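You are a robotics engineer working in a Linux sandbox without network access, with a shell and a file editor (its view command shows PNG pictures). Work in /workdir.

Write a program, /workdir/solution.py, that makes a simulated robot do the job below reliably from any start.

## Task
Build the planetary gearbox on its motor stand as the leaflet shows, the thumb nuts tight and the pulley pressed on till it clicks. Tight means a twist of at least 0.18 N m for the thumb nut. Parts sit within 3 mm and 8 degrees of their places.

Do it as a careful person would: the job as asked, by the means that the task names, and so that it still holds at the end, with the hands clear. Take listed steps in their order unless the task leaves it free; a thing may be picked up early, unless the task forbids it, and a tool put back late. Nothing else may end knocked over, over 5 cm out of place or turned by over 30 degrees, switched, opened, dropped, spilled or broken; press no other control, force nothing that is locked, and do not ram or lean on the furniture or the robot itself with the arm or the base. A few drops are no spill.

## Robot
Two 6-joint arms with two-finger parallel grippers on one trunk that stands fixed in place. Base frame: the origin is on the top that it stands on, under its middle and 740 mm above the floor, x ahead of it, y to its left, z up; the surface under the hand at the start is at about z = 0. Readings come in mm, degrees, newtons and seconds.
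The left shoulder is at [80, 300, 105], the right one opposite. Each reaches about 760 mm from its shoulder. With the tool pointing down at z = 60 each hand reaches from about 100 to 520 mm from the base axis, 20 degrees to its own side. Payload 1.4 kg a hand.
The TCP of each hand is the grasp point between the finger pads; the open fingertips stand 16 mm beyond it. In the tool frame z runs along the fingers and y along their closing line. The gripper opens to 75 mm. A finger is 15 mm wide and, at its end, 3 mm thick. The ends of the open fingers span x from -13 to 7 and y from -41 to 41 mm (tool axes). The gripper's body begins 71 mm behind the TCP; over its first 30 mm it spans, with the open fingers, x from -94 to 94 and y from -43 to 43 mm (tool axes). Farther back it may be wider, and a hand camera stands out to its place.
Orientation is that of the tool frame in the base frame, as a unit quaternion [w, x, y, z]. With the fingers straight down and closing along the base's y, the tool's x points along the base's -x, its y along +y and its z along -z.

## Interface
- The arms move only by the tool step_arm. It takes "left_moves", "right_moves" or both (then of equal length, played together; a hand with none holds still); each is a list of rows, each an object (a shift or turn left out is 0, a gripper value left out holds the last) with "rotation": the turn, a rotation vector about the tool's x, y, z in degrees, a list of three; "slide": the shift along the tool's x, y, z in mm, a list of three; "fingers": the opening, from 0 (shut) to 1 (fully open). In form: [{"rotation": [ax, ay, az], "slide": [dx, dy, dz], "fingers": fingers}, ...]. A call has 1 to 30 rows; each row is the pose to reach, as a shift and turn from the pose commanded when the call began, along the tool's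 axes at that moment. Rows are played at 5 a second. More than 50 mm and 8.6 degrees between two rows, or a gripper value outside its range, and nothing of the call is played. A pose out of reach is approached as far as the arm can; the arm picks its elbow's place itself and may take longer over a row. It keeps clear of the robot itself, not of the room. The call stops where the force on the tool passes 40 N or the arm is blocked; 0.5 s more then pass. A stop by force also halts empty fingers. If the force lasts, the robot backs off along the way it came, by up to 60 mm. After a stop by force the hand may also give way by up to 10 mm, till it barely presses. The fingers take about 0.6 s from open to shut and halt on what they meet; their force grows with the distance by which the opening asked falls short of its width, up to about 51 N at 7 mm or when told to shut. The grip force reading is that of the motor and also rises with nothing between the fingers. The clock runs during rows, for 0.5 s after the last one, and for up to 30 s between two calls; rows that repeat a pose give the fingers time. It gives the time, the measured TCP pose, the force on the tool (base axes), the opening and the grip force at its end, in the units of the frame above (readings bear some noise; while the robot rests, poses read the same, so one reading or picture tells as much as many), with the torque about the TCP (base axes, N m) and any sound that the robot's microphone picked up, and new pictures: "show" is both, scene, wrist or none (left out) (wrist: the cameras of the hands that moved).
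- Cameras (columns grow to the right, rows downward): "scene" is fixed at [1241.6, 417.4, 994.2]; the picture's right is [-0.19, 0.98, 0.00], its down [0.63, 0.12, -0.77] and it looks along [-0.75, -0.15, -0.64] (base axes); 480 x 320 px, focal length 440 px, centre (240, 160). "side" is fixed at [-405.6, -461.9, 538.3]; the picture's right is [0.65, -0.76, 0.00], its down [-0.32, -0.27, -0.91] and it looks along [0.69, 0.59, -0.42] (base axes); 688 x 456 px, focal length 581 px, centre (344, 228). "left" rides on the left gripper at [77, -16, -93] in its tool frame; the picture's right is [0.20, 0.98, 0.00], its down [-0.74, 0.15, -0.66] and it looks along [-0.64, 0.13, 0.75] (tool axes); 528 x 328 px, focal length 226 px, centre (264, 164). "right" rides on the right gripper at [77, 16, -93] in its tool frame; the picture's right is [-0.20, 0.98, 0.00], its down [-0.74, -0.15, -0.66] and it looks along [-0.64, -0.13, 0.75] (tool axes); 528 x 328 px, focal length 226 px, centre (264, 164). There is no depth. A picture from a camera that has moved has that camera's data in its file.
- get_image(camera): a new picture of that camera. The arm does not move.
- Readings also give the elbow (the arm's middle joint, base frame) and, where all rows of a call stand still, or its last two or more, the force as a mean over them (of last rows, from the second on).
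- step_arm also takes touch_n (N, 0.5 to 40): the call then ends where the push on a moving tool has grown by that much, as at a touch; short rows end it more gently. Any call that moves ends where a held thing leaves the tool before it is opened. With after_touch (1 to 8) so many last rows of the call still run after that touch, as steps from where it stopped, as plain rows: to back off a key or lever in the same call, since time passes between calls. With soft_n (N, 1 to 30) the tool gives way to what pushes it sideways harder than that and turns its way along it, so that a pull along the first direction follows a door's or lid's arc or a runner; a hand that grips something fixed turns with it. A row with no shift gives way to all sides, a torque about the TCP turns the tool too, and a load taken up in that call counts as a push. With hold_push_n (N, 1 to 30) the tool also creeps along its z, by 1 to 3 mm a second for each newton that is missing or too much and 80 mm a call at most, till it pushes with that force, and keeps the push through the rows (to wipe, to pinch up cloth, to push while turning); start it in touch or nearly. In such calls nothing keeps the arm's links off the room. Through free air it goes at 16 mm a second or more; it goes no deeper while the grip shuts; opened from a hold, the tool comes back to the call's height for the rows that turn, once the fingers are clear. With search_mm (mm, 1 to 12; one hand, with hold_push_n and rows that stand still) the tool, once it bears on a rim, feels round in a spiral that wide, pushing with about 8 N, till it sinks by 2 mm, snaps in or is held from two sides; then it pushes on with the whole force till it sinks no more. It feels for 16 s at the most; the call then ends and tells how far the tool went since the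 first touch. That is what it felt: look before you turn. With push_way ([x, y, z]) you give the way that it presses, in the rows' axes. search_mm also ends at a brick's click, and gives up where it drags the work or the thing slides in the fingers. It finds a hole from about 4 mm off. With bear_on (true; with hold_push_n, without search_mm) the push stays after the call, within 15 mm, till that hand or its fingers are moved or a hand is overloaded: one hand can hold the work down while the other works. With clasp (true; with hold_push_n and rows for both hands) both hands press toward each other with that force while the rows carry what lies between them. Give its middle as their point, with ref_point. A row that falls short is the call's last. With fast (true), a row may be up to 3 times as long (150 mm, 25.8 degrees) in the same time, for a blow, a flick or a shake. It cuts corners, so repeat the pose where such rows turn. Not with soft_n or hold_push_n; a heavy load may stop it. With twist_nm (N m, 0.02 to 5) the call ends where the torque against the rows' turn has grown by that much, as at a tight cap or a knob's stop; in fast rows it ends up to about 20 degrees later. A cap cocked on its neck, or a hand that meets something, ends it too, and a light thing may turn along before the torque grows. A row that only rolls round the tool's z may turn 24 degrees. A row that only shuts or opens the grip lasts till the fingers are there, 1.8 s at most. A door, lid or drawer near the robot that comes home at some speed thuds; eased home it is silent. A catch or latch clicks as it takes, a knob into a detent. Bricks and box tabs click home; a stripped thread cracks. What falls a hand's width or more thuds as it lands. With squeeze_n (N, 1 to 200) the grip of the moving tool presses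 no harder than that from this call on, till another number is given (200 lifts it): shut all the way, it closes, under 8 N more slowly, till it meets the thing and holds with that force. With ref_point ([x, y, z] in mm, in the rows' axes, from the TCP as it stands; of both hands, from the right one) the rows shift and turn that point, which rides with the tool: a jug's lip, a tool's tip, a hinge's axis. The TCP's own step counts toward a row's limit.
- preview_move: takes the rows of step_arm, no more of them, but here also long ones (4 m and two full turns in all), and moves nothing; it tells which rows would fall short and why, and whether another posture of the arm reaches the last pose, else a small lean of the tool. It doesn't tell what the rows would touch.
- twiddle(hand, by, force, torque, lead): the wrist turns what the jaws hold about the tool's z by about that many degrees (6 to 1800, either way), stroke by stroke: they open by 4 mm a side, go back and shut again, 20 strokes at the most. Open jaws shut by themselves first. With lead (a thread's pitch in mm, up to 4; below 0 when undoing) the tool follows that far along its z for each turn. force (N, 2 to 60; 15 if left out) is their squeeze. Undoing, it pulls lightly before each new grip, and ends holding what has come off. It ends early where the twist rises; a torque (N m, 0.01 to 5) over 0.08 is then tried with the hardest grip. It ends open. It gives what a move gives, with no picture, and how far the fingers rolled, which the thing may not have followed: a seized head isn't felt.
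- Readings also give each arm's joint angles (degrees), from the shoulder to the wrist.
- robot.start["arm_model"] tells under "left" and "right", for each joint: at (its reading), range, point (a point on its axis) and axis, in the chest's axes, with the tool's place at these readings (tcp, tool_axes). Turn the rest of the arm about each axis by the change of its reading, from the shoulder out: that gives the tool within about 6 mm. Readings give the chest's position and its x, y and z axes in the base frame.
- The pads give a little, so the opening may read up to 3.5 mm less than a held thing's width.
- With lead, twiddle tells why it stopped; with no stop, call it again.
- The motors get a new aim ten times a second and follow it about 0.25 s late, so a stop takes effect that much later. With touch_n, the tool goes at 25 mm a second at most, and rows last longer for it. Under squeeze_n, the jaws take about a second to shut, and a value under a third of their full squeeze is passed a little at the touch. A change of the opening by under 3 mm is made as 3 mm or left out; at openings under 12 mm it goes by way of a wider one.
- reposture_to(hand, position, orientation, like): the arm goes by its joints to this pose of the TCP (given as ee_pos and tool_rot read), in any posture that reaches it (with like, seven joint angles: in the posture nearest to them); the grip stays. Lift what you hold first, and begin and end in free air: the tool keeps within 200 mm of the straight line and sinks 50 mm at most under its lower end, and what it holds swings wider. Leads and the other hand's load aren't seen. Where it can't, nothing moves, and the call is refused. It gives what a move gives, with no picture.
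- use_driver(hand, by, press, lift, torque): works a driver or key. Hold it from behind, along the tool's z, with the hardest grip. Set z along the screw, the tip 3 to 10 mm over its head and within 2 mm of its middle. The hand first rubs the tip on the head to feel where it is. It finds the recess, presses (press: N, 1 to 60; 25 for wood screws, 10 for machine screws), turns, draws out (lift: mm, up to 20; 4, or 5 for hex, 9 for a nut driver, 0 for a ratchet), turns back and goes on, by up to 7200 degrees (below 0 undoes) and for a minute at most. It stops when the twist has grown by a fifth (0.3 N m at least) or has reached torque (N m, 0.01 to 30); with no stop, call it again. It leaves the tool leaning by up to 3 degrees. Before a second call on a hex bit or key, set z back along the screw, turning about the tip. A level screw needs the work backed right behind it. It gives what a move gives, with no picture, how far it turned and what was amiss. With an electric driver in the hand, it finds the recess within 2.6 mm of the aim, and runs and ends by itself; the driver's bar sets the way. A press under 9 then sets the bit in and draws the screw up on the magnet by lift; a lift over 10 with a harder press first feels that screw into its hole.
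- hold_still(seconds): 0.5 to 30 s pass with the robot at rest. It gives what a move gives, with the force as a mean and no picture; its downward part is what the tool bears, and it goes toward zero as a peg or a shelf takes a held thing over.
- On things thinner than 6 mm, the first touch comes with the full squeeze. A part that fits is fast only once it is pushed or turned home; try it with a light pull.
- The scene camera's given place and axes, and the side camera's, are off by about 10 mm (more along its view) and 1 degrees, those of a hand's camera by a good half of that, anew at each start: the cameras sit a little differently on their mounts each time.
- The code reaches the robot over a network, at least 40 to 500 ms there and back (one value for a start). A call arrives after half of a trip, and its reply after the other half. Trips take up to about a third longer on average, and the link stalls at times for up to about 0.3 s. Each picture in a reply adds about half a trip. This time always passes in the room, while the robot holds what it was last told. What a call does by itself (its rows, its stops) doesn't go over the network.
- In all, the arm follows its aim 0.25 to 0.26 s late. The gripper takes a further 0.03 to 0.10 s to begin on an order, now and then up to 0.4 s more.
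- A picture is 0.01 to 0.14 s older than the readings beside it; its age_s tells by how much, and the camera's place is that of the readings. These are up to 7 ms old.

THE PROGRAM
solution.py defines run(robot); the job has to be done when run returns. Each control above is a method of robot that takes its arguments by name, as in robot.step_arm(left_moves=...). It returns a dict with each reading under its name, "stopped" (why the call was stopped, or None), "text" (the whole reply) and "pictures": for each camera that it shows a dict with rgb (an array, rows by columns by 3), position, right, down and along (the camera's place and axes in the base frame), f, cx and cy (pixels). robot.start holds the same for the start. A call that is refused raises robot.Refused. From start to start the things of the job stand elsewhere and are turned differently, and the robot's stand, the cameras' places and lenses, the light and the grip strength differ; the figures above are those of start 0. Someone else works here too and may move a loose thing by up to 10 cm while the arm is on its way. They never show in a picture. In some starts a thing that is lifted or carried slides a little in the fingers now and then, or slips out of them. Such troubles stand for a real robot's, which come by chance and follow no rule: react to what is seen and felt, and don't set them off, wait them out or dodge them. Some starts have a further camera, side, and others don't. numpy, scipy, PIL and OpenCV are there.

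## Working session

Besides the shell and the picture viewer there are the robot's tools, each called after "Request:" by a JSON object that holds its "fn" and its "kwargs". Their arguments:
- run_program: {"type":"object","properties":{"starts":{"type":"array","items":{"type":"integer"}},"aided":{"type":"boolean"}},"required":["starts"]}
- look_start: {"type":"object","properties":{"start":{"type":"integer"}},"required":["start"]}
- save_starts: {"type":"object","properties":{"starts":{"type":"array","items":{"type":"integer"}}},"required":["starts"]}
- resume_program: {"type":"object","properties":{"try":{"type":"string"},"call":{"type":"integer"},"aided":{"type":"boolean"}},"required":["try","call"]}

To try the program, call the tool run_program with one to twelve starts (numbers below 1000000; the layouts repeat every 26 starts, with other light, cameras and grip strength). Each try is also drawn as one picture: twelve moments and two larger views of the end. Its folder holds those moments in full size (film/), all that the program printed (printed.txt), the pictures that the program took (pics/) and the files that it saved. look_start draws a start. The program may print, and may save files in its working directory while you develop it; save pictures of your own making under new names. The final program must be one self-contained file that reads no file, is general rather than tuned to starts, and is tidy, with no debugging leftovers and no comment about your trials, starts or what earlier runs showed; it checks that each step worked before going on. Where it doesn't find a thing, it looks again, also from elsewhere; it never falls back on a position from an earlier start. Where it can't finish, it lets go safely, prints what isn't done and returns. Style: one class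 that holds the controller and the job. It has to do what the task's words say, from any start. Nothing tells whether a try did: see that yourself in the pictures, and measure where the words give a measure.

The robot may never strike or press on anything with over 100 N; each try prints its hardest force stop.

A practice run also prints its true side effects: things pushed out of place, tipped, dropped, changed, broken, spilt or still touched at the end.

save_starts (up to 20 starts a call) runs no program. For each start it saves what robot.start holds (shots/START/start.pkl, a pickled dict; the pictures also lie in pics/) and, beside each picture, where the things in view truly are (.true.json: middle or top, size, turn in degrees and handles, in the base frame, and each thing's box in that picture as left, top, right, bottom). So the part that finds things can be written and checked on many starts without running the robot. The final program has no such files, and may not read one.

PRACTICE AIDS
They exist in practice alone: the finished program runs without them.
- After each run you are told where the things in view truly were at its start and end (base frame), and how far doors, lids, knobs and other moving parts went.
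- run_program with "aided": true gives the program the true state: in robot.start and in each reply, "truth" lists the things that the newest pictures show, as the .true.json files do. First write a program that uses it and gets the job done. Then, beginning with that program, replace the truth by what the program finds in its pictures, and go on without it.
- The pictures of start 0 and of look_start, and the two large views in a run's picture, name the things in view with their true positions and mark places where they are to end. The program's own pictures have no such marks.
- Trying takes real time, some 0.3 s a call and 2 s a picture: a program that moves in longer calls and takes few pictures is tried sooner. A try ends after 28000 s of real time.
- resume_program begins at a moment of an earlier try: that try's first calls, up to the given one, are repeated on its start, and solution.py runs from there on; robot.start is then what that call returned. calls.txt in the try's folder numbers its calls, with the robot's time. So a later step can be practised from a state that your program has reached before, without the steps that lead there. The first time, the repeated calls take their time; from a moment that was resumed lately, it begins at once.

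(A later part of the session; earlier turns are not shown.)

Request:
{"fn": "run_program", "kwargs": {"starts": [37,71,72,73,77,60,75,84,95,81,85,74], "aided": true}}

```text
start 37: the program ran to its end; ended at 1812 s after 754 calls; force stops 0; side effects: none; picture: runs/042_start37/film.png
truly, at the start (base frame, mm): gearbox motor stand middle [328.0, 76.0, 61.0], turned -60.0 degrees; planet carrier middle [323.0, 580.0, 12.0], turned -21.0 degrees; sun gear middle [203.0, -378.0, 7.0], turned 97.0 degrees; planet gear middle [235.0, -65.0, 7.0], turned -139.0 degrees; planet gear middle [187.0, -129.0, 7.0], turned -132.0 degrees; planet gear middle [353.0, -363.0, 7.0], turned -173.0 degrees; ring gear middle [381.0, 241.0, 12.0], turned -90.0 degrees; geared carrier plate middle [188.0, 311.0, 12.0], turned 170.0 degrees; planet carrier middle [289.0, 371.0, 12.0], turned 72.0 degrees; planet gear middle [143.0, 23.0, 7.0], turned 29.0 degrees; planet gear middle [509.0, -43.0, 7.0], turned 69.0 degrees; planet gear middle [116.0, -181.0, 7.0], turned -52.0 degrees; ring gear middle [115.0, 138.0, 12.0], turned -10.0 degrees; output plate middle [187.0, 501.0, 18.0], turned -167.0 degrees; gearbox cover middle [475.0, -179.0, 7.0], turned 175.0 degrees; ball bearing middle [306.0, -74.0, 5.0], turned 154.0 degrees
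truly, at the end (base frame, mm): gearbox motor stand middle [329.0, 76.0, 61.0], turned -62.0 degrees; planet carrier middle [338.0, 73.0, 91.0], turned 60.0 degrees; sun gear middle [334.0, 67.0, 68.0], turned 178.0 degrees; planet gear middle [349.0, 40.0, 68.0], turned 177.0 degrees; planet gear middle [350.0, 92.0, 68.0], turned -60.0 degrees; planet gear middle [349.0, 92.0, 91.0], turned -91.0 degrees; ring gear middle [340.0, 66.0, 68.0], turned 178.0 degrees; planet carrier middle [338.0, 60.0, 68.0], turned -62.0 degrees; planet gear middle [304.0, 67.0, 68.0], turned 60.0 degrees; planet gear middle [304.0, 67.0, 91.0], turned 29.0 degrees; planet gear middle [349.0, 40.0, 91.0], turned -150.0 degrees; ring gear middle [331.0, 72.0, 93.0], turned -62.0 degrees; output plate middle [326.0, 66.0, 116.0], turned 180.0 degrees; gearbox cover middle [341.0, 66.0, 111.0], turned 178.0 degrees; ball bearing middle [334.0, 66.0, 114.0], turned 166.0 degrees; thumb nut middle [392.0, 65.0, 117.0], turned -69.0 degrees
337.6  59.4 128.3]  
    #724 pushed [-0.    0.13 -0.37 -0.11 -0.13 -0.  ] true [-0.54 -0.11  0.   -0.2 ]
  TRUE stand [333.93  66.73] 118.0 carr(-0.1 -0.0 79.0 y60 t0) sun(0.2 -0.2 61.0 y-0 t0) plan(-30.7 -0.8 61.0 y14 t0) plan(14.8 -26.1 61.0 y-13 t0) plan(14.8 -26.1 84.0 y-15 t0) ring(-0.2 0.6 56.0 y-0 t0) gear(-0.3 -0.5 75.0 y60 t0) carr(-0.4 -0.4 56.0 y-60 t0) plan(14.3 26.3 61.0 y-13 t0) plan(14.3 26.3 84.0 y-14 t0) plan(-30.2 0.1 84.0 y-14 t0) ring(-0.5 0.1 80.0 y-0 t0) outp(-1.1 -0.0 98.0 y60 t0) cove(-0.7 -0.3 105.0 y-0 t0) bear(-0.7 0.3 110.0 y-0 t0)
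== 18 call 724 t=1742 real 5551 cpu 154
  grasp pulley right at [ 187. -478.] cost 3.8 tilt 20 direct True q [-52. -20. 139.  37.  92.   8.]
    width 37.8 inhand [ 0.76 -1.83  0.61 -0.42 -0.07  0.01]
   look 263 BAD ['planet 0.25 c1.00 s0 e0.3 x1.2']
   look 264 BAD ['planet 0.29 c1.00 s0 e0.3 x1.3', 'planet 0.29 c1.00 s0 e0.2 x1.3']
    #739 line up [ 0.21  0.82 17.13  0.55  0.1   0.2 ] 
   look 265 BAD ['planet 0.23 c1.00 s0 e0.3 x1.3']
    #741 line up [-0.25 -0.54 14.74  0.33  0.19 -0.15] 
    #742 sink 6.7 [ 0.42 -0.08  8.98 -0.28  0.03 -0.13] 
    #743 sink 6.0 [ 0.79  0.06  5.72  0.06  0.01 -0.  ] 
    #745 press [2.6, 2.3, 18.4] [326.3  68.7 141.2]  
   #746 t=1796 step_arm {'heard': 'snap'}
    #746 press [-0.5, 0.4, 23.9] [325.   67.1 137. ]  
    #748 seen [ 0.38 -0.48 -0.41 -0.13 -0.15 -0.22] 
   look 267 BAD ['planet 0.28 c1.00 s1 e0.3 x1.2']
    #752 free [ 0.2  -0.8  -0.62 -0.47 -0.25 -0.17] 
  TRUE stand [333.93  66.73] 118.0 carr(-0.3 -0.2 79.0 y-58 t0) sun(0.2 -0.2 61.0 y-0 t0) plan(-30.7 -0.8 61.0 y14 t0) plan(14.8 -26.1 61.0 y-13 t0) plan(15.2 -25.2 84.0 y-14 t0) ring(-0.2 0.6 56.0 y-0 t0) gear(-0.3 -0.5 75.0 y60 t0) carr(-0.4 -0.4 56.0 y-60 t0) plan(14.3 26.3 61.0 y-13 t0) plan(14.3 26.3 84.0 y-14 t0) plan(-30.7 -0.8 84.0 y-13 t0) ring(-0.5 0.1 80.0 y-0 t0) outp(-0.4 0.7 98.0 y-58 t0) cove(-0.7 -0.3 105.0 y-0 t0) bear(-0.7 0.3 110.0 y-0 t0)
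== 19 call 752 t=1805 real 5827 cpu 158
The gearbox is built.
  TRUE stand [333.93  66.73] 118.0 carr(-0.3 -0.2 79.0 y-58 t0) sun(0.2 -0.2 61.0 y-0 t0) plan(-30.7 -0.8 61.0 y14 t0) plan(14.8 -26.1 61.0 y-13 t0) plan(15.2 -25.2 84.0 y-14 t0) ring(-0.2 0.6 56.0 y-0 t0) gear(-0.3 -0.5 75.0 y60 t0) carr(-0.4 -0.4 56.0 y-60 t0) plan(14.3 26.3 61.0 y-13 t0) plan(14.3 26.3 84.0 y-14 t0) plan(-30.7 -0.8 84.0 y-13 t0) ring(-0.5 0.1 80.0 y-0 t0) outp(-0.4 0.7 98.0 y-58 t0) cove(-0.7 -0.3 105.0 y-0 t0) bear(-0.7 0.3 110.0 y-0 t0)
END built 19 real 6047

start 71: the program ran to its end; ended at 1789 s after 895 calls; force stops 0; side effects: none; picture: runs/042_start71/film.png
truly, at the start (base frame, mm): gearbox motor stand middle [437.0, 212.0, 61.0], turned -72.0 degrees; planet carrier middle [444.0, 516.0, 12.0], turned 165.0 degrees; sun gear middle [242.0, -207.0, 7.0], turned -137.0 degrees; planet gear middle [278.0, 154.0, 7.0], turned 86.0 degrees; planet gear middle [301.0, 60.0, 7.0], turned -8.0 degrees; planet gear middle [235.0, -52.0, 7.0], turned 27.0 degrees; ring gear middle [426.0, 382.0, 12.0], turned -167.0 degrees; geared carrier plate middle [196.0, 223.0, 12.0], turned 136.0 degrees; planet carrier middle [447.0, 686.0, 12.0], turned 80.0 degrees; planet gear middle [188.0, 51.0, 7.0], turned -83.0 degrees; planet gear middle [452.0, -176.0, 7.0], turned 113.0 degrees; planet gear middle [185.0, 131.0, 7.0], turned -13.0 degrees; ring gear middle [190.0, 462.0, 12.0], turned -73.0 degrees; output plate middle [213.0, 636.0, 18.0], turned 19.0 degrees; gearbox cover middle [484.0, 49.0, 7.0], turned -98.0 degrees; ball bearing middle [326.0, -207.0, 5.0], turned 36.0 degrees
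truly, at the end (base frame, mm): gearbox motor stand middle [435.0, 213.0, 61.0], turned -72.0 degrees; planet carrier middle [443.0, 208.0, 68.0], turned 45.0 degrees; sun gear middle [438.0, 203.0, 68.0], turned -78.0 degrees; planet gear middle [446.0, 174.0, 68.0], turned 52.0 degrees; planet gear middle [446.0, 174.0, 91.0], turned -70.0 degrees; planet gear middle [459.0, 224.0, 91.0], turned 170.0 degrees; ring gear middle [445.0, 201.0, 68.0], turned 168.0 degrees; geared carrier plate middle [440.0, 195.0, 87.0], turned -76.0 degrees; planet carrier middle [443.0, 208.0, 91.0], turned 45.0 degrees; planet gear middle [459.0, 224.0, 68.0], turned 50.0 degrees; planet gear middle [409.0, 210.0, 91.0], turned 170.0 degrees; planet gear middle [409.0, 210.0, 68.0], turned 22.0 degrees; ring gear middle [444.0, 201.0, 93.0], turned 168.0 degrees; output plate middle [440.0, 195.0, 116.0], turned -75.0 degrees; gearbox cover middle [436.0, 208.0, 111.0], turned -72.0 degrees; ball bearing middle [438.0, 202.0, 114.0], turned 93.0 degrees
 203.01] 108.0 carr(-0.1 0.6 56.0 y57 t0) sun(0.1 0.2 61.0 y-6 t0) plan(-30.0 1.6 61.0 y-11 t0) plan(-31.3 0.9 84.0 y-13 t0) plan(13.5 -26.2 84.0 y-13 t0) ring(-0.8 -0.2 56.0 y-0 t0) gear(-0.7 0.3 75.0 y56 t0) carr(-0.2 0.6 79.0 y58 t0) plan(13.5 -26.2 61.0 y-13 t0) plan(14.7 26.0 84.0 y-12 t0) plan(15.7 25.7 61.0 y-11 t0) ring(-0.4 0.8 80.0 y-0 t0) outp(-0.7 0.7 98.0 y59 t0) cove(-1.1 0.6 105.0 y0 t0) bear(-0.9 0.5 110.0 y-0 t0)
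== 18 call 848 t=1691 real 6702 cpu 146
  grasp pulley right at [ 147. -211.] cost 8.9 tilt 15 direct False q [ 33.  -6. 135.  65.  85.  17.]
    width 38.4 inhand [ 0.39 -0.17  0.3  -0.09 -0.04  0.21]
  grasp pulley left at [138.  11.] cost 1.5 tilt 15 direct True q [62. 25. 99. 69. 80. 45.]
    width 38.4 inhand [ 0.13 -0.07  0.11  0.    0.1   0.1 ]
   look 315 BAD ['planet 0.26 c1.00 s1 e0.3 x1.2']
   look 316 BAD ['planet 0.23 c1.00 s0 e0.3 x1.3']
    #881 line up [-0.82 -1.08 15.81 -0.5   0.21 -0.48] 
   look 317 BAD ['planet 0.25 c1.00 s0 e0.3 x1.3']
    #883 line up [ 0.06  0.02 18.01 -0.22 -0.06 -0.19] 
    #884 sink 10.0 [-0.18  0.89 11.1   0.12 -0.25  0.04] 
    #885 sink 6.0 [ 0.59  0.25  5.69  0.04 -0.1  -0.04] 
   #887 t=1776 step_arm {'heard': 'snap'}
    #887 press [1.7, -0.8, 17.8] [437.7 203.3 132.8]  
   look 318 BAD ['planet 0.29 c1.00 s1 e0.3 x1.4']
    #889 seen [ 0.29 -0.65 -0.88 -0.56 -0.14  0.1 ] 
   look 319 BAD ['planet 0.28 c1.00 s0 e0.3 x1.2', 'planet 0.11 c1.00 s0 e0.2 x1.1']
    #893 free [-0.01 -0.45 -0.81 -0.55 -0.24  0.48] 
  TRUE stand [438.24 203.01] 108.0 carr(-0.1 0.6 56.0 y57 t0) sun(0.1 0.2 61.0 y-6 t0) plan(-30.0 1.6 61.0 y-11 t0) plan(-30.0 1.6 84.0 y-13 t0) plan(13.5 -26.2 84.0 y-13 t0) ring(-0.8 -0.2 56.0 y-0 t0) gear(-0.7 0.3 75.0 y56 t0) carr(-0.1 0.6 79.0 y57 t0) plan(13.5 -26.2 61.0 y-13 t0) plan(15.7 25.7 84.0 y-13 t0) plan(15.7 25.7 61.0 y-11 t0) ring(-0.4 0.8 80.0 y-0 t0) outp(-0.7 0.4 98.0 y57 t0) cove(-1.1 0.6 105.0 y0 t0) bear(-0.9 0.5 110.0 y-0 t0)
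== 19 call 893 t=1782 real 6978 cpu 151
The gearbox is built.
  TRUE stand [438.24 203.01] 108.0 carr(-0.1 0.6 56.0 y57 t0) sun(0.1 0.2 61.0 y-6 t0) plan(-30.0 1.6 61.0 y-11 t0) plan(-30.0 1.6 84.0 y-13 t0) plan(13.5 -26.2 84.0 y-13 t0) ring(-0.8 -0.2 56.0 y-0 t0) gear(-0.7 0.3 75.0 y56 t0) carr(-0.1 0.6 79.0 y57 t0) plan(13.5 -26.2 61.0 y-13 t0) plan(15.7 25.7 84.0 y-13 t0) plan(15.7 25.7 61.0 y-11 t0) ring(-0.4 0.8 80.0 y-0 t0) outp(-0.7 0.4 98.0 y57 t0) cove(-1.1 0.6 105.0 y0 t0) bear(-0.9 0.5 110.0 y-0 t0)
END built 19 real 7181

start 72: the program ran to its end; ended at 1661 s after 776 calls; force stops 0; side effects: none; picture: runs/042_start72/film.png
truly, at the start (base frame, mm): gearbox motor stand middle [350.0, 116.0, 61.0], turned -69.0 degrees; planet carrier middle [325.0, 581.0, 12.0], turned 44.0 degrees; sun gear middle [406.0, -220.0, 7.0], turned -22.0 degrees; planet gear middle [230.0, 71.0, 7.0], turned 88.0 degrees; planet gear middle [298.0, -278.0, 7.0], turned 5.0 degrees; planet gear middle [259.0, -120.0, 7.0], turned 77.0 degrees; ring gear middle [455.0, 360.0, 12.0], turned -11.0 degrees; geared carrier plate middle [300.0, 440.0, 12.0], turned -101.0 degrees; planet carrier middle [454.0, 506.0, 12.0], turned -27.0 degrees; planet gear middle [191.0, -58.0, 7.0], turned 72.0 degrees; planet gear middle [168.0, 88.0, 7.0], turned -35.0 degrees; planet gear middle [458.0, -296.0, 7.0], turned 84.0 degrees; ring gear middle [280.0, 286.0, 12.0], turned -94.0 degrees; output plate middle [132.0, 491.0, 18.0], turned -52.0 degrees; gearbox cover middle [527.0, -82.0, 7.0], turned 113.0 degrees; ball bearing middle [155.0, 12.0, 5.0], turned 94.0 degrees
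truly, at the end (base frame, mm): gearbox motor stand middle [350.0, 117.0, 61.0], turned -70.0 degrees; planet carrier middle [356.0, 100.0, 68.0], turned -70.0 degrees; sun gear middle [354.0, 107.0, 68.0], turned 112.0 degrees; planet gear middle [372.0, 130.0, 68.0], turned -161.0 degrees; planet gear middle [324.0, 112.0, 91.0], turned 20.0 degrees; planet gear middle [373.0, 130.0, 91.0], turned 78.0 degrees; ring gear middle [351.0, 113.0, 93.0], turned -70.0 degrees; geared carrier plate middle [346.0, 108.0, 87.0], turned 171.0 degrees; planet carrier middle [358.0, 113.0, 91.0], turned 50.0 degrees; planet gear middle [324.0, 112.0, 68.0], turned 51.0 degrees; planet gear middle [363.0, 79.0, 68.0], turned -134.0 degrees; planet gear middle [363.0, 79.0, 91.0], turned 79.0 degrees; ring gear middle [351.0, 113.0, 68.0], turned -70.0 degrees; output plate middle [356.0, 100.0, 116.0], turned -70.0 degrees; gearbox cover middle [360.0, 106.0, 111.0], turned 170.0 degrees; ball bearing middle [353.0, 107.0, 114.0], turned 119.0 degrees
lan(15.2 -25.1 61.0 y14 t0) plan(15.0 27.1 84.0 y-14 t0) plan(15.2 -25.1 84.0 y14 t0) ring(-0.1 0.4 80.0 y0 t0) gear(-0.2 0.3 75.0 y-59 t0) carr(0.1 0.3 79.0 y-59 t0) plan(14.7 26.1 61.0 y-14 t0) plan(-29.7 0.8 61.0 y11 t0) plan(-29.7 0.8 84.0 y14 t0) ring(-0.1 0.4 56.0 y0 t0) outp(-0.0 0.3 98.0 y-59 t0) cove(-0.0 -0.0 105.0 y0 t0) bear(0.1 0.6 110.0 y0 t0)
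== 18 call 727 t=1553 real 5962 cpu 149
  grasp pulley right at [ 189. -305.] cost 8.9 tilt 15 direct False q [-12.  -4. 133.  65.  86.  16.]
    width 38.4 inhand [ 0.43 -0.6   0.24 -0.23  0.27  0.49]
  grasp pulley left at [139. -20.] cost 1.5 tilt 10 direct True q [ 76.  15. 106.  49.  90.   0.]
    width 38.4 inhand [-0.96 -0.15  1.48  0.02  0.12 -0.02]
   look 268 BAD ['planet 0.22 c1.00 s1 e0.4 x1.3']
   look 269 BAD ['planet 0.27 c1.00 s0 e0.4 x1.4']
    #760 line up [-1.16  0.63 17.06 -0.04  0.15  0.12] 
   look 270 BAD ['planet 0.28 c1.00 s1 e0.4 x1.4']
    #762 line up [-0.5  -0.02 17.14  0.26 -0.15 -0.32] 
    #763 sink 9.1 [-2.34 -0.62 14.74 -0.21  1.5  -0.23] 
    #764 wriggle [ 0.48  0.73 10.28  0.3  -0.64 -0.33] 
    #765 sink 6.0 [-0.45  0.56  6.15 -0.16  0.03 -0.04] 
    #767 press [0.5, -1.0, 17.6] [352.  110.5 135.6]  
   #768 t=1649 step_arm {'heard': 'snap'}
    #768 press [-0.4, 1.1, 23.7] [351.7 111.5 133.5]  
   look 271 BAD ['planet 0.20 c1.00 s0 e0.4 x1.6']
    #770 seen [ 0.15  0.41 -0.11 -0.19 -0.4   0.15] 
   look 272 BAD ['planet 0.20 c1.00 s0 e0.4 x1.3']
    #774 free [ 0.25  0.43  0.03  0.23 -0.3   0.11] 
  TRUE stand [353.59 107.13] 110.0 carr(-0.0 0.2 56.0 y-60 t0) sun(-0.3 -0.3 61.0 y2 t0) plan(15.2 -25.1 61.0 y14 t0) plan(14.7 26.1 84.0 y-15 t0) plan(14.8 -26.1 84.0 y13 t0) ring(-0.1 0.4 80.0 y0 t0) gear(-0.2 0.3 75.0 y-59 t0) carr(0.3 0.3 79.0 y-60 t0) plan(14.7 26.1 61.0 y-14 t0) plan(-29.7 0.8 61.0 y11 t0) plan(-29.7 0.8 84.0 y14 t0) ring(-0.1 0.4 56.0 y0 t0) outp(-0.0 0.2 98.0 y-60 t0) cove(-0.0 -0.0 105.0 y0 t0) bear(0.1 0.6 110.0 y0 t0)
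== 19 call 774 t=1656 real 6351 cpu 154
The gearbox is built.
  TRUE stand [353.59 107.13] 110.0 carr(-0.0 0.2 56.0 y-60 t0) sun(-0.3 -0.3 61.0 y2 t0) plan(15.2 -25.1 61.0 y14 t0) plan(14.7 26.1 84.0 y-15 t0) plan(14.8 -26.1 84.0 y13 t0) ring(-0.1 0.4 80.0 y0 t0) gear(-0.2 0.3 75.0 y-59 t0) carr(0.3 0.3 79.0 y-60 t0) plan(14.7 26.1 61.0 y-14 t0) plan(-29.7 0.8 61.0 y11 t0) plan(-29.7 0.8 84.0 y14 t0) ring(-0.1 0.4 56.0 y0 t0) outp(-0.0 0.2 98.0 y-60 t0) cove(-0.0 -0.0 105.0 y0 t0) bear(0.1 0.6 110.0 y0 t0)
END built 19 real 6563

start 73: the program ran to its end; ended at 1750 s after 815 calls; force stops 0; side effects: none; picture: runs/042_start73/film.png
truly, at the start (base frame, mm): gearbox motor stand middle [371.0, 80.0, 61.0], turned -81.0 degrees; planet carrier middle [96.0, 125.0, 12.0], turned 125.0 degrees; sun gear middle [238.0, -252.0, 7.0], turned 128.0 degrees; planet gear middle [209.0, 137.0, 7.0], turned 104.0 degrees; planet gear middle [266.0, -441.0, 7.0], turned -140.0 degrees; planet gear middle [274.0, -110.0, 7.0], turned -73.0 degrees; ring gear middle [433.0, 234.0, 12.0], turned -2.0 degrees; geared carrier plate middle [117.0, 462.0, 12.0], turned -103.0 degrees; planet carrier middle [403.0, 410.0, 12.0], turned -36.0 degrees; planet gear middle [491.0, 56.0, 7.0], turned -50.0 degrees; planet gear middle [348.0, -61.0, 7.0], turned 37.0 degrees; planet gear middle [277.0, -31.0, 7.0], turned 74.0 degrees; ring gear middle [283.0, 241.0, 12.0], turned -90.0 degrees; output plate middle [272.0, 409.0, 18.0], turned -54.0 degrees; gearbox cover middle [597.0, -75.0, 7.0], turned 153.0 degrees; ball bearing middle [599.0, -214.0, 5.0], turned 127.0 degrees
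truly, at the end (base frame, mm): gearbox motor stand middle [370.0, 81.0, 61.0], turned -82.0 degrees; planet carrier middle [377.0, 75.0, 68.0], turned 37.0 degrees; sun gear middle [371.0, 71.0, 68.0], turned 155.0 degrees; planet gear middle [375.0, 41.0, 68.0], turned 69.0 degrees; planet gear middle [395.0, 89.0, 91.0], turned -82.0 degrees; planet gear middle [343.0, 82.0, 91.0], turned 39.0 degrees; ring gear middle [366.0, 66.0, 93.0], turned 38.0 degrees; geared carrier plate middle [372.0, 63.0, 87.0], turned -83.0 degrees; planet carrier middle [364.0, 73.0, 91.0], turned 158.0 degrees; planet gear middle [375.0, 41.0, 91.0], turned -171.0 degrees; planet gear middle [344.0, 82.0, 68.0], turned 159.0 degrees; planet gear middle [395.0, 89.0, 68.0], turned 41.0 degrees; ring gear middle [370.0, 77.0, 68.0], turned -82.0 degrees; output plate middle [372.0, 63.0, 116.0], turned -82.0 degrees; gearbox cover middle [377.0, 68.0, 111.0], turned 158.0 degrees; ball bearing middle [371.0, 70.0, 114.0], turned -128.0 degrees
s out of reach.
   look 278 BAD ['planet 0.21 c1.00 s0 e0.2 x1.3']
  TRUE stand [371.46  70.6 ] 98.0 carr(-0.1 0.5 56.0 y59 t0) sun(0.5 0.4 61.0 y-3 t0) plan(-29.8 0.6 61.0 y-14 t0) plan(14.9 -25.9 84.0 y-15 t0) plan(14.3 26.7 84.0 y-14 t0) ring(-0.5 0.4 80.0 y0 t0) gear(-0.1 0.4 75.0 y59 t0) carr(-0.3 0.6 79.0 y60 t0) plan(-29.8 0.6 84.0 y-14 t0) plan(15.1 25.6 61.0 y-14 t0) plan(14.9 -25.9 61.0 y-12 t0) ring(0.0 0.6 56.0 y0 t0) outp(-0.1 0.5 98.0 y-60 t0) cove(-0.1 0.5 105.0 y-0 t0) bear(-0.5 0.5 110.0 y0 t0)
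== fail5 call 776 t=1668 real 5771 cpu 159
Step 19 (pulley): the pulley cannot be seated as it is held.
   look 279 BAD ['planet 0.25 c1.00 s0 e0.3 x1.3']
  grasp pulley left at [129. -11.] cost 1.4 tilt 10 direct True q [ 77.  13. 108.  47.  92.   1.]
    width 38.7 inhand [-0.65 -1.53  1.17 -0.39  0.09  0.79]
   look 285 BAD ['planet 0.29 c1.00 s0 e0.3 x1.4']
   look 286 BAD ['planet 0.28 c1.00 s1 e0.3 x1.4']
    #801 line up [ 1.31  0.75 16.98  0.2  -0.06  0.03] 
   look 287 BAD ['planet 0.24 c1.00 s0 e0.3 x1.4']
    #803 line up [ 0.45  0.55 18.57  0.07  0.02  0.2 ] 
    #804 sink 10.0 [ 0.26 -0.04  7.91  0.07  0.12  0.19] 
    #805 sink 6.0 [-0.31 -0.12  6.5  -0.06 -0.01 -0.06] 
   #807 t=1737 step_arm {'heard': 'snap'}
    #807 press [2.5, -1.2, 20.2] [369.4  70.  135.9]  
   look 288 BAD ['planet 0.23 c1.00 s0 e0.2 x1.6']
    #809 seen [ 1.07  2.53  1.43  0.91 -1.36 -0.07] 
   look 289 BAD ['planet 0.29 c1.00 s1 e0.2 x1.3']
    #813 free [ 0.45  1.76  1.24  0.57 -0.42 -0.13] 
  TRUE stand [371.46  70.6 ] 98.0 carr(-0.1 0.5 56.0 y59 t0) sun(0.5 0.4 61.0 y-3 t0) plan(-29.8 0.6 61.0 y-14 t0) plan(14.9 -25.9 84.0 y-15 t0) plan(15.2 26.6 84.0 y-14 t0) ring(-0.5 0.4 80.0 y0 t0) gear(-0.1 0.4 75.0 y59 t0) carr(-0.3 0.6 79.0 y60 t0) plan(-29.8 0.6 84.0 y-14 t0) plan(15.1 25.6 61.0 y-14 t0) plan(14.9 -25.9 61.0 y-12 t0) ring(0.0 0.6 56.0 y0 t0) outp(-0.1 0.5 98.0 y-60 t0) cove(-0.1 0.5 105.0 y-0 t0) bear(-0.5 0.5 110.0 y0 t0)
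== 19 call 813 t=1744 real 6012 cpu 163
The gearbox is built.
  TRUE stand [371.46  70.6 ] 98.0 carr(-0.1 0.5 56.0 y59 t0) sun(0.5 0.4 61.0 y-3 t0) plan(-29.8 0.6 61.0 y-14 t0) plan(14.9 -25.9 84.0 y-15 t0) plan(15.2 26.6 84.0 y-14 t0) ring(-0.5 0.4 80.0 y0 t0) gear(-0.1 0.4 75.0 y59 t0) carr(-0.3 0.6 79.0 y60 t0) plan(-29.8 0.6 84.0 y-14 t0) plan(15.1 25.6 61.0 y-14 t0) plan(14.9 -25.9 61.0 y-12 t0) ring(0.0 0.6 56.0 y0 t0) outp(-0.1 0.5 98.0 y-60 t0) cove(-0.1 0.5 105.0 y-0 t0) bear(-0.5 0.5 110.0 y0 t0)
END built 19 real 6243

start 77: the program ran to its end; ended at 1730 s after 847 calls; force stops 0; side effects: none; picture: runs/042_start77/film.png
truly, at the start (base frame, mm): gearbox motor stand middle [354.0, 77.0, 61.0], turned -89.0 degrees; planet carrier middle [216.0, 373.0, 12.0], turned -28.0 degrees; sun gear middle [249.0, -29.0, 7.0], turned -115.0 degrees; planet gear middle [463.0, 121.0, 7.0], turned -139.0 degrees; planet gear middle [146.0, -185.0, 7.0], turned -49.0 degrees; planet gear middle [204.0, 58.0, 7.0], turned 140.0 degrees; ring gear middle [440.0, 251.0, 12.0], turned -58.0 degrees; geared carrier plate middle [177.0, 575.0, 12.0], turned 175.0 degrees; planet carrier middle [496.0, 455.0, 12.0], turned 162.0 degrees; planet gear middle [296.0, -286.0, 7.0], turned -72.0 degrees; planet gear middle [382.0, -240.0, 7.0], turned -3.0 degrees; planet gear middle [512.0, -277.0, 7.0], turned -165.0 degrees; ring gear middle [203.0, 237.0, 12.0], turned -107.0 degrees; output plate middle [344.0, 430.0, 18.0], turned 22.0 degrees; gearbox cover middle [536.0, -7.0, 7.0], turned 1.0 degrees; ball bearing middle [343.0, -71.0, 5.0], turned 49.0 degrees
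truly, at the end (base frame, mm): gearbox motor stand middle [354.0, 76.0, 61.0], turned -88.0 degrees; planet carrier middle [348.0, 69.0, 68.0], turned 148.0 degrees; sun gear middle [355.0, 66.0, 68.0], turned -88.0 degrees; planet gear middle [381.0, 79.0, 68.0], turned -72.0 degrees; planet gear middle [328.0, 80.0, 91.0], turned -56.0 degrees; planet gear middle [329.0, 81.0, 68.0], turned -118.0 degrees; ring gear middle [355.0, 72.0, 68.0], turned -88.0 degrees; planet carrier middle [360.0, 69.0, 91.0], turned 30.0 degrees; planet gear middle [354.0, 35.0, 91.0], turned -26.0 degrees; planet gear middle [380.0, 81.0, 91.0], turned -85.0 degrees; ring gear middle [354.0, 71.0, 93.0], turned -88.0 degrees; output plate middle [353.0, 58.0, 116.0], turned -90.0 degrees; gearbox cover middle [348.0, 62.0, 111.0], turned 32.0 degrees; ball bearing middle [354.0, 66.0, 114.0], turned 56.0 degrees; thumb nut middle [353.0, 123.0, 117.0], turned 171.0 degrees; thumb nut middle [406.0, 38.0, 117.0], turned -57.0 degrees
press [0.2, 0.7, 26.0] [359.1  74.5 130.2]  
    #813 press [-1.6, 1.6, 28.4] [359.5  74.8 128.8]  
    #814 press [-1.8, 1.7, 33.3] [359.7  75.1 128.6]  
    #815 press [-2.7, 2.2, 34.5] [359.4  74.9 128.5]  
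    #818 pushed [-0.16 -0.07  0.09 -0.12 -0.05  0.  ] true [ 0.51  0.54  0.   -1.2 ]
  TRUE stand [354.37  65.51] 92.0 carr(-0.5 0.0 56.0 y56 t0) sun(0.5 -0.7 61.0 y0 t0) plan(11.6 -27.1 61.0 y1 t0) plan(15.4 25.8 84.0 y-13 t0) plan(16.4 24.8 61.0 y-15 t0) ring(-0.0 -0.9 56.0 y0 t0) gear(-0.6 0.1 75.0 y55 t0) carr(-0.2 0.9 79.0 y58 t0) plan(-30.5 1.4 84.0 y-13 t0) plan(-30.4 2.4 61.0 y-1 t0) plan(13.6 -26.1 84.0 y-13 t0) ring(-1.0 0.2 80.0 y0 t0) outp(0.0 0.4 98.0 y58 t0) cove(-0.0 0.9 105.0 y0 t0) bear(0.5 0.3 110.0 y0 t0)
== 18 call 818 t=1672 real 7723 cpu 157
  grasp pulley left at [ 102. -110.] cost 1.6 tilt 20 direct True q [ 81.  24.  94.  46.  86. -10.]
    #825 down [ 1.84  0.66 -0.39 -0.05  0.17 -0.02] 
    width 38.8 inhand [ 0.25 -2.13  0.16 -0.18  0.11  0.22]
   look 302 BAD ['planet 0.25 c1.00 s0 e0.2 x1.3']
    #833 line up [-0.67  0.79 15.77  0.08  0.25  0.3 ] 
    #835 line up [-0.27  0.54 18.32 -0.03  0.02 -0.1 ] 
    #836 sink 10.0 [ 0.69 -0.27 10.61 -0.05  0.03  0.  ] 
    #837 sink 6.0 [ 0.3  -0.36  5.93 -0.16 -0.02  0.01] 
   #839 t=1718 step_arm {'heard': 'snap'}
    #839 press [3.2, -2.1, 19.8] [355.2  82.2 133. ]  
    #841 seen [-0.31 -0.56 -0.5  -0.22 -0.03 -0.1 ] 
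   look 306 BAD ['planet 0.28 c1.00 s0 e0.2 x1.3']
    #845 free [-0.3  -0.57 -0.58 -0.5  -0.25  0.06] 
  TRUE stand [354.37  65.51] 92.0 carr(-0.5 0.0 56.0 y56 t0) sun(0.5 -0.7 61.0 y0 t0) plan(12.6 -27.1 61.0 y1 t0) plan(15.4 25.8 84.0 y-13 t0) plan(16.4 24.8 61.0 y-15 t0) ring(-0.0 -0.9 56.0 y0 t0) gear(-0.6 0.1 75.0 y55 t0) carr(-0.2 0.9 79.0 y58 t0) plan(-30.5 1.4 84.0 y-13 t0) plan(-30.4 2.4 61.0 y-1 t0) plan(14.6 -26.2 84.0 y-12 t0) ring(-1.0 0.2 80.0 y0 t0) outp(0.0 1.4 98.0 y58 t0) cove(-0.0 0.9 105.0 y0 t0) bear(0.5 0.3 110.0 y0 t0)
== 19 call 845 t=1725 real 7927 cpu 161
The gearbox is built.
  TRUE stand [354.37  65.51] 92.0 carr(-0.5 0.0 56.0 y56 t0) sun(0.5 -0.7 61.0 y0 t0) plan(12.6 -27.1 61.0 y1 t0) plan(15.4 25.8 84.0 y-13 t0) plan(16.4 24.8 61.0 y-15 t0) ring(-0.0 -0.9 56.0 y0 t0) gear(-0.6 0.1 75.0 y55 t0) carr(-0.2 0.9 79.0 y58 t0) plan(-30.5 1.4 84.0 y-13 t0) plan(-30.4 2.4 61.0 y-1 t0) plan(14.6 -26.2 84.0 y-12 t0) ring(-1.0 0.2 80.0 y0 t0) outp(0.0 1.4 98.0 y58 t0) cove(-0.0 0.9 105.0 y0 t0) bear(0.5 0.3 110.0 y0 t0)
END built 19 real 8146

start 60: the program ran to its end; ended at 1815 s after 833 calls; force stops 0; side effects: none; picture: runs/042_start60/film.png
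truly, at the start (base frame, mm): gearbox motor stand middle [226.0, -12.0, 61.0], turned -19.0 degrees; planet carrier middle [550.0, -21.0, 12.0], turned 6.0 degrees; sun gear middle [30.0, 163.0, 7.0], turned 150.0 degrees; planet gear middle [-30.0, -293.0, 7.0], turned -41.0 degrees; planet gear middle [235.0, -137.0, 7.0], turned -82.0 degrees; planet gear middle [-92.0, -36.0, 7.0], turned -86.0 degrees; ring gear middle [398.0, -140.0, 12.0], turned 170.0 degrees; geared carrier plate middle [386.0, 175.0, 12.0], turned 44.0 degrees; planet carrier middle [651.0, -20.0, 12.0], turned -145.0 degrees; planet gear middle [140.0, 146.0, 7.0], turned 10.0 degrees; planet gear middle [-167.0, -20.0, 7.0], turned -83.0 degrees; planet gear middle [-266.0, -114.0, 7.0], turned 76.0 degrees; ring gear middle [391.0, 17.0, 12.0], turned -180.0 degrees; output plate middle [546.0, 196.0, 18.0], turned 126.0 degrees; gearbox cover middle [-32.0, -151.0, 7.0], turned -160.0 degrees; ball bearing middle [92.0, -120.0, 5.0], turned -148.0 degrees
truly, at the end (base frame, mm): gearbox motor stand middle [223.0, -7.0, 61.0], turned -24.0 degrees; planet carrier middle [232.0, -4.0, 68.0], turned 97.0 degrees; sun gear middle [233.0, -11.0, 68.0], turned 161.0 degrees; planet gear middle [209.0, -30.0, 91.0], turned 36.0 degrees; planet gear middle [209.0, -29.0, 68.0], turned -27.0 degrees; planet gear middle [229.0, 18.0, 91.0], turned 156.0 degrees; ring gear middle [237.0, -7.0, 68.0], turned -144.0 degrees; geared carrier plate middle [239.0, -15.0, 87.0], turned -23.0 degrees; planet carrier middle [227.0, -16.0, 91.0], turned -143.0 degrees; planet gear middle [229.0, 18.0, 68.0], turned -26.0 degrees; planet gear middle [260.0, -24.0, 91.0], turned -145.0 degrees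; planet gear middle [260.0, -23.0, 68.0], turned -87.0 degrees; ring gear middle [238.0, -8.0, 93.0], turned -144.0 degrees; output plate middle [227.0, -17.0, 116.0], turned -143.0 degrees; gearbox cover middle [238.0, -8.0, 111.0], turned -145.0 degrees; ball bearing middle [233.0, -12.0, 114.0], turned -157.0 degrees
5.9] [239.2 -21.  130. ]  
    #803 pushed [-0.09 -0.19 -0.44  0.22 -0.23  0.  ] true [ 0.37 -0.21  0.    0.93]
  TRUE stand [232.59 -11.27] 156.0 carr(-0.4 0.0 56.0 y-59 t0) sun(-0.3 -0.4 61.0 y5 t0) plan(14.8 27.1 84.0 y-15 t0) plan(14.3 25.8 61.0 y12 t0) plan(15.2 -25.3 84.0 y-15 t0) ring(1.0 -0.1 56.0 y-0 t0) gear(0.1 0.9 75.0 y-59 t0) carr(-0.5 0.0 79.0 y-59 t0) plan(15.2 -25.3 61.0 y13 t0) plan(-30.2 0.5 84.0 y14 t0) plan(-29.8 -0.4 61.0 y12 t0) ring(-0.4 0.4 80.0 y-0 t0) outp(-0.5 0.0 98.0 y-59 t0) cove(-0.3 0.4 105.0 y-1 t0) bear(-0.7 0.5 110.0 y0 t0)
== 18 call 803 t=1750 real 5315 cpu 228
  grasp pulley right at [-237. -208.] cost 1.5 tilt 10 direct True q [160.   7. 113.  51.  93.  26.]
    width 38.8 inhand [ 0.11  0.16  0.16  0.13 -0.03 -0.54]
   look 275 BAD ['planet 0.26 c1.00 s0 e0.2 x1.2']
   look 276 BAD ['planet 0.24 c1.00 s0 e0.2 x1.3']
    #818 line up [ 1.57  0.27 15.78 -0.35 -0.05 -0.62] 
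   look 277 BAD ['planet 0.21 c1.00 s0 e0.2 x1.2']
    #820 line up [-0.13  0.29 18.42  0.14  0.28 -0.5 ] 
    #821 sink 10.0 [-0.21 -0.5   9.86  0.01 -0.05  0.39] 
    #822 sink 6.0 [-0.25 -0.77  6.56 -0.01  0.09  0.08] 
    #824 press [1.3, 3.1, 19.8] [237.3 -24.8 138. ]  
   #825 t=1804 step_arm {'heard': 'snap'}
    #825 press [-0.7, -1.0, 23.6] [236.2 -25.5 135.6]  
   look 278 BAD ['planet 0.25 c1.00 s0 e0.2 x1.4']
    #827 seen [-0.56  0.36 -0.94  1.57  1.56  0.22] 
   look 279 BAD ['planet 0.28 c1.00 s0 e0.2 x1.2']
    #831 free [-0.36  0.21 -0.86  1.66  1.5   0.17] 
  TRUE stand [232.59 -11.27] 156.0 carr(-0.4 0.0 56.0 y-59 t0) sun(-0.3 -0.4 61.0 y5 t0) plan(13.9 26.7 84.0 y-15 t0) plan(14.3 25.8 61.0 y12 t0) plan(15.2 -25.3 84.0 y-15 t0) ring(1.0 -0.1 56.0 y-0 t0) gear(0.1 0.9 75.0 y-59 t0) carr(-0.5 0.0 79.0 y-59 t0) plan(15.2 -25.3 61.0 y13 t0) plan(-30.2 0.5 84.0 y14 t0) plan(-29.8 -0.4 61.0 y12 t0) ring(-0.4 0.4 80.0 y-0 t0) outp(-0.9 0.9 98.0 y-59 t0) cove(-0.3 0.4 105.0 y-1 t0) bear(-0.7 0.5 110.0 y0 t0)
== 19 call 831 t=1810 real 5560 cpu 235
The gearbox is built.
  TRUE stand [232.59 -11.27] 156.0 carr(-0.4 0.0 56.0 y-59 t0) sun(-0.3 -0.4 61.0 y5 t0) plan(13.9 26.7 84.0 y-15 t0) plan(14.3 25.8 61.0 y12 t0) plan(15.2 -25.3 84.0 y-15 t0) ring(1.0 -0.1 56.0 y-0 t0) gear(0.1 0.9 75.0 y-59 t0) carr(-0.5 0.0 79.0 y-59 t0) plan(15.2 -25.3 61.0 y13 t0) plan(-30.2 0.5 84.0 y14 t0) plan(-29.8 -0.4 61.0 y12 t0) ring(-0.4 0.4 80.0 y-0 t0) outp(-0.9 0.9 98.0 y-59 t0) cove(-0.3 0.4 105.0 y-1 t0) bear(-0.7 0.5 110.0 y0 t0)
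END built 19 real 5871

start 75: the program ran to its end; ended at 1925 s after 879 calls; force stops 0; side effects: none; picture: runs/042_start75/film.png
truly, at the start (base frame, mm): gearbox motor stand middle [362.0, 30.0, 61.0], turned -28.0 degrees; planet carrier middle [671.0, 55.0, 12.0], turned -79.0 degrees; sun gear middle [-32.0, -100.0, 7.0], turned -176.0 degrees; planet gear middle [314.0, -119.0, 7.0], turned -166.0 degrees; planet gear middle [297.0, -182.0, 7.0], turned -171.0 degrees; planet gear middle [211.0, 103.0, 7.0], turned 89.0 degrees; ring gear middle [528.0, -73.0, 12.0], turned -180.0 degrees; geared carrier plate middle [639.0, 273.0, 12.0], turned 169.0 degrees; planet carrier middle [756.0, -46.0, 12.0], turned 96.0 degrees; planet gear middle [149.0, 187.0, 7.0], turned 67.0 degrees; planet gear middle [184.0, 17.0, 7.0], turned 175.0 degrees; planet gear middle [251.0, 221.0, 7.0], turned -21.0 degrees; ring gear middle [541.0, 67.0, 12.0], turned -180.0 degrees; output plate middle [384.0, 195.0, 18.0], turned 151.0 degrees; gearbox cover middle [192.0, -83.0, 7.0], turned -178.0 degrees; ball bearing middle [-97.0, -8.0, 5.0], turned -51.0 degrees
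truly, at the end (base frame, mm): gearbox motor stand middle [363.0, 33.0, 61.0], turned -29.0 degrees; planet carrier middle [366.0, 24.0, 68.0], turned -149.0 degrees; sun gear middle [372.0, 28.0, 68.0], turned -88.0 degrees; planet gear middle [347.0, 12.0, 91.0], turned -148.0 degrees; planet gear middle [399.0, 14.0, 91.0], turned -118.0 degrees; planet gear middle [346.0, 12.0, 68.0], turned -1.0 degrees; ring gear middle [378.0, 31.0, 68.0], turned -149.0 degrees; geared carrier plate middle [372.0, 35.0, 87.0], turned 91.0 degrees; planet carrier middle [372.0, 35.0, 91.0], turned 93.0 degrees; planet gear middle [399.0, 13.0, 68.0], turned 0.0 degrees; planet gear middle [372.0, 58.0, 68.0], turned 148.0 degrees; planet gear middle [371.0, 58.0, 91.0], turned -89.0 degrees; ring gear middle [378.0, 31.0, 93.0], turned -149.0 degrees; output plate middle [372.0, 35.0, 116.0], turned 93.0 degrees; gearbox cover middle [372.0, 22.0, 111.0], turned 91.0 degrees; ball bearing middle [372.0, 28.0, 114.0], turned -51.0 degrees
.4  28.8 125.9]  
    #841 press [-0.9, 1.5, 32.8] [371.8  28.4 125.4]  
    #842 press [0.9, -0.7, 36.7] [371.8  28.3 124.9]  
   look 299 BAD ['planet 0.29 c1.00 s0 e0.2 x1.1']
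    #845 pushed [ 0.14 -0.09  0.74 -0.04  0.11  0.  ] true [ 0.1  -0.5   0.   -0.54]
  TRUE stand [372.18  27.91] 151.0 carr(-0.2 -0.1 56.0 y-60 t0) sun(0.2 0.0 61.0 y1 t0) plan(14.3 26.1 84.0 y-15 t0) plan(-30.7 0.0 84.0 y-15 t0) plan(15.2 26.6 61.0 y13 t0) ring(-0.3 0.1 56.0 y0 t0) gear(-0.2 0.4 75.0 y-60 t0) carr(-0.3 0.3 79.0 y-59 t0) plan(-30.7 0.0 61.0 y14 t0) plan(14.7 -26.2 61.0 y12 t0) plan(14.7 -26.2 84.0 y-15 t0) ring(-0.3 0.1 80.0 y0 t0) outp(-0.3 0.3 98.0 y-59 t0) cove(0.5 -0.4 105.0 y0 t0) bear(0.2 0.0 110.0 y0 t0)
== 18 call 845 t=1850 real 6725 cpu 199
  grasp pulley left at [75. 84.] cost 1.4 tilt 15 direct True q [ 106.  -16.  142.   51.  103. -103.]
    width 38.7 inhand [ 0.34 -0.23  0.45 -0.13  0.04 -0.14]
    #860 line up [-1.74 -0.43 15.13 -0.57  0.13  0.49] 
    #862 line up [-1.08  0.37 15.84 -0.22  0.25 -0.15] 
    #864 line up [ 0.43 -0.95 19.69 -0.14 -0.45  0.11] 
    #866 line up [ 0.21 -0.01 18.22  0.07 -0.19  0.03] 
    #867 sink 10.0 [ 0.44  0.35 10.04  0.07 -0.2   0.03] 
    #868 sink 6.0 [ 0.73  0.55  5.81 -0.18  0.18 -0.18] 
    #870 press [1.8, -1.0, 18.2] [372.7  31.7 135.8]  
   #871 t=1910 step_arm {'heard': 'snap'}
    #871 press [-3.2, 0.9, 21.4] [371.5  33.4 131. ]  
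    #873 seen [ 0.19 -0.49 -0.16 -0.22  0.42  0.02] 
    #877 free [ 0.16 -0.44  0.79 -0.31  0.51 -0.32] 
  TRUE stand [372.18  27.91] 151.0 carr(-0.2 -0.1 56.0 y-60 t0) sun(0.2 0.0 61.0 y1 t0) plan(14.3 26.1 84.0 y-14 t0) plan(-30.2 -0.8 84.0 y-14 t0) plan(15.2 26.6 61.0 y13 t0) ring(-0.3 0.1 56.0 y0 t0) gear(-0.2 0.4 75.0 y-60 t0) carr(-0.4 0.2 79.0 y-58 t0) plan(-30.7 0.0 61.0 y14 t0) plan(14.7 -26.2 61.0 y12 t0) plan(15.6 -25.7 84.0 y-15 t0) ring(-0.3 0.1 80.0 y0 t0) outp(-0.4 0.2 98.0 y-58 t0) cove(0.5 -0.4 105.0 y0 t0) bear(0.2 0.0 110.0 y0 t0)
== 19 call 877 t=1918 real 7050 cpu 203
The gearbox is built.
  TRUE stand [372.18  27.91] 151.0 carr(-0.2 -0.1 56.0 y-60 t0) sun(0.2 0.0 61.0 y1 t0) plan(14.3 26.1 84.0 y-14 t0) plan(-30.2 -0.8 84.0 y-14 t0) plan(15.2 26.6 61.0 y13 t0) ring(-0.3 0.1 56.0 y0 t0) gear(-0.2 0.4 75.0 y-60 t0) carr(-0.4 0.2 79.0 y-58 t0) plan(-30.7 0.0 61.0 y14 t0) plan(14.7 -26.2 61.0 y12 t0) plan(15.6 -25.7 84.0 y-15 t0) ring(-0.3 0.1 80.0 y0 t0) outp(-0.4 0.2 98.0 y-58 t0) cove(0.5 -0.4 105.0 y0 t0) bear(0.2 0.0 110.0 y0 t0)
END built 19 real 7316

start 84: the program ran to its end; ended at 1696 s after 795 calls; force stops 0; side effects: none; picture: runs/042_start84/film.png
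truly, at the start (base frame, mm): gearbox motor stand middle [305.0, 167.0, 61.0], turned -40.0 degrees; planet carrier middle [727.0, 402.0, 12.0], turned 87.0 degrees; sun gear middle [170.0, -72.0, 7.0], turned 46.0 degrees; planet gear middle [79.0, -117.0, 7.0], turned -6.0 degrees; planet gear middle [-5.0, 213.0, 7.0], turned -37.0 degrees; planet gear middle [156.0, 88.0, 7.0], turned -30.0 degrees; ring gear middle [603.0, 216.0, 12.0], turned 38.0 degrees; geared carrier plate middle [353.0, 321.0, 12.0], turned 147.0 degrees; planet carrier middle [551.0, 556.0, 12.0], turned 78.0 degrees; planet gear middle [389.0, 90.0, 7.0], turned -118.0 degrees; planet gear middle [127.0, -15.0, 7.0], turned -42.0 degrees; planet gear middle [220.0, 234.0, 7.0], turned -74.0 degrees; ring gear middle [453.0, 262.0, 12.0], turned -134.0 degrees; output plate middle [475.0, 456.0, 18.0], turned 52.0 degrees; gearbox cover middle [317.0, -112.0, 7.0], turned 17.0 degrees; ball bearing middle [190.0, -300.0, 5.0], turned -103.0 degrees
truly, at the end (base frame, mm): gearbox motor stand middle [301.0, 173.0, 61.0], turned -49.0 degrees; planet carrier middle [310.0, 172.0, 91.0], turned 69.0 degrees; sun gear middle [307.0, 165.0, 68.0], turned 68.0 degrees; planet gear middle [318.0, 192.0, 91.0], turned 71.0 degrees; planet gear middle [278.0, 160.0, 91.0], turned -18.0 degrees; planet gear middle [279.0, 160.0, 68.0], turned -19.0 degrees; ring gear middle [303.0, 170.0, 93.0], turned -50.0 degrees; geared carrier plate middle [300.0, 164.0, 87.0], turned -171.0 degrees; planet carrier middle [313.0, 159.0, 68.0], turned -51.0 degrees; planet gear middle [318.0, 193.0, 68.0], turned -169.0 degrees; planet gear middle [326.0, 142.0, 91.0], turned -20.0 degrees; planet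 gear middle [327.0, 142.0, 68.0], turned 161.0 degrees; ring gear middle [314.0, 166.0, 68.0], turned -170.0 degrees; output plate middle [310.0, 171.0, 116.0], turned 69.0 degrees; gearbox cover middle [303.0, 170.0, 111.0], turned -49.0 degrees; ball bearing middle [307.0, 165.0, 114.0], turned 71.0 degrees
[ 0.26  0.11  0.   -0.31]
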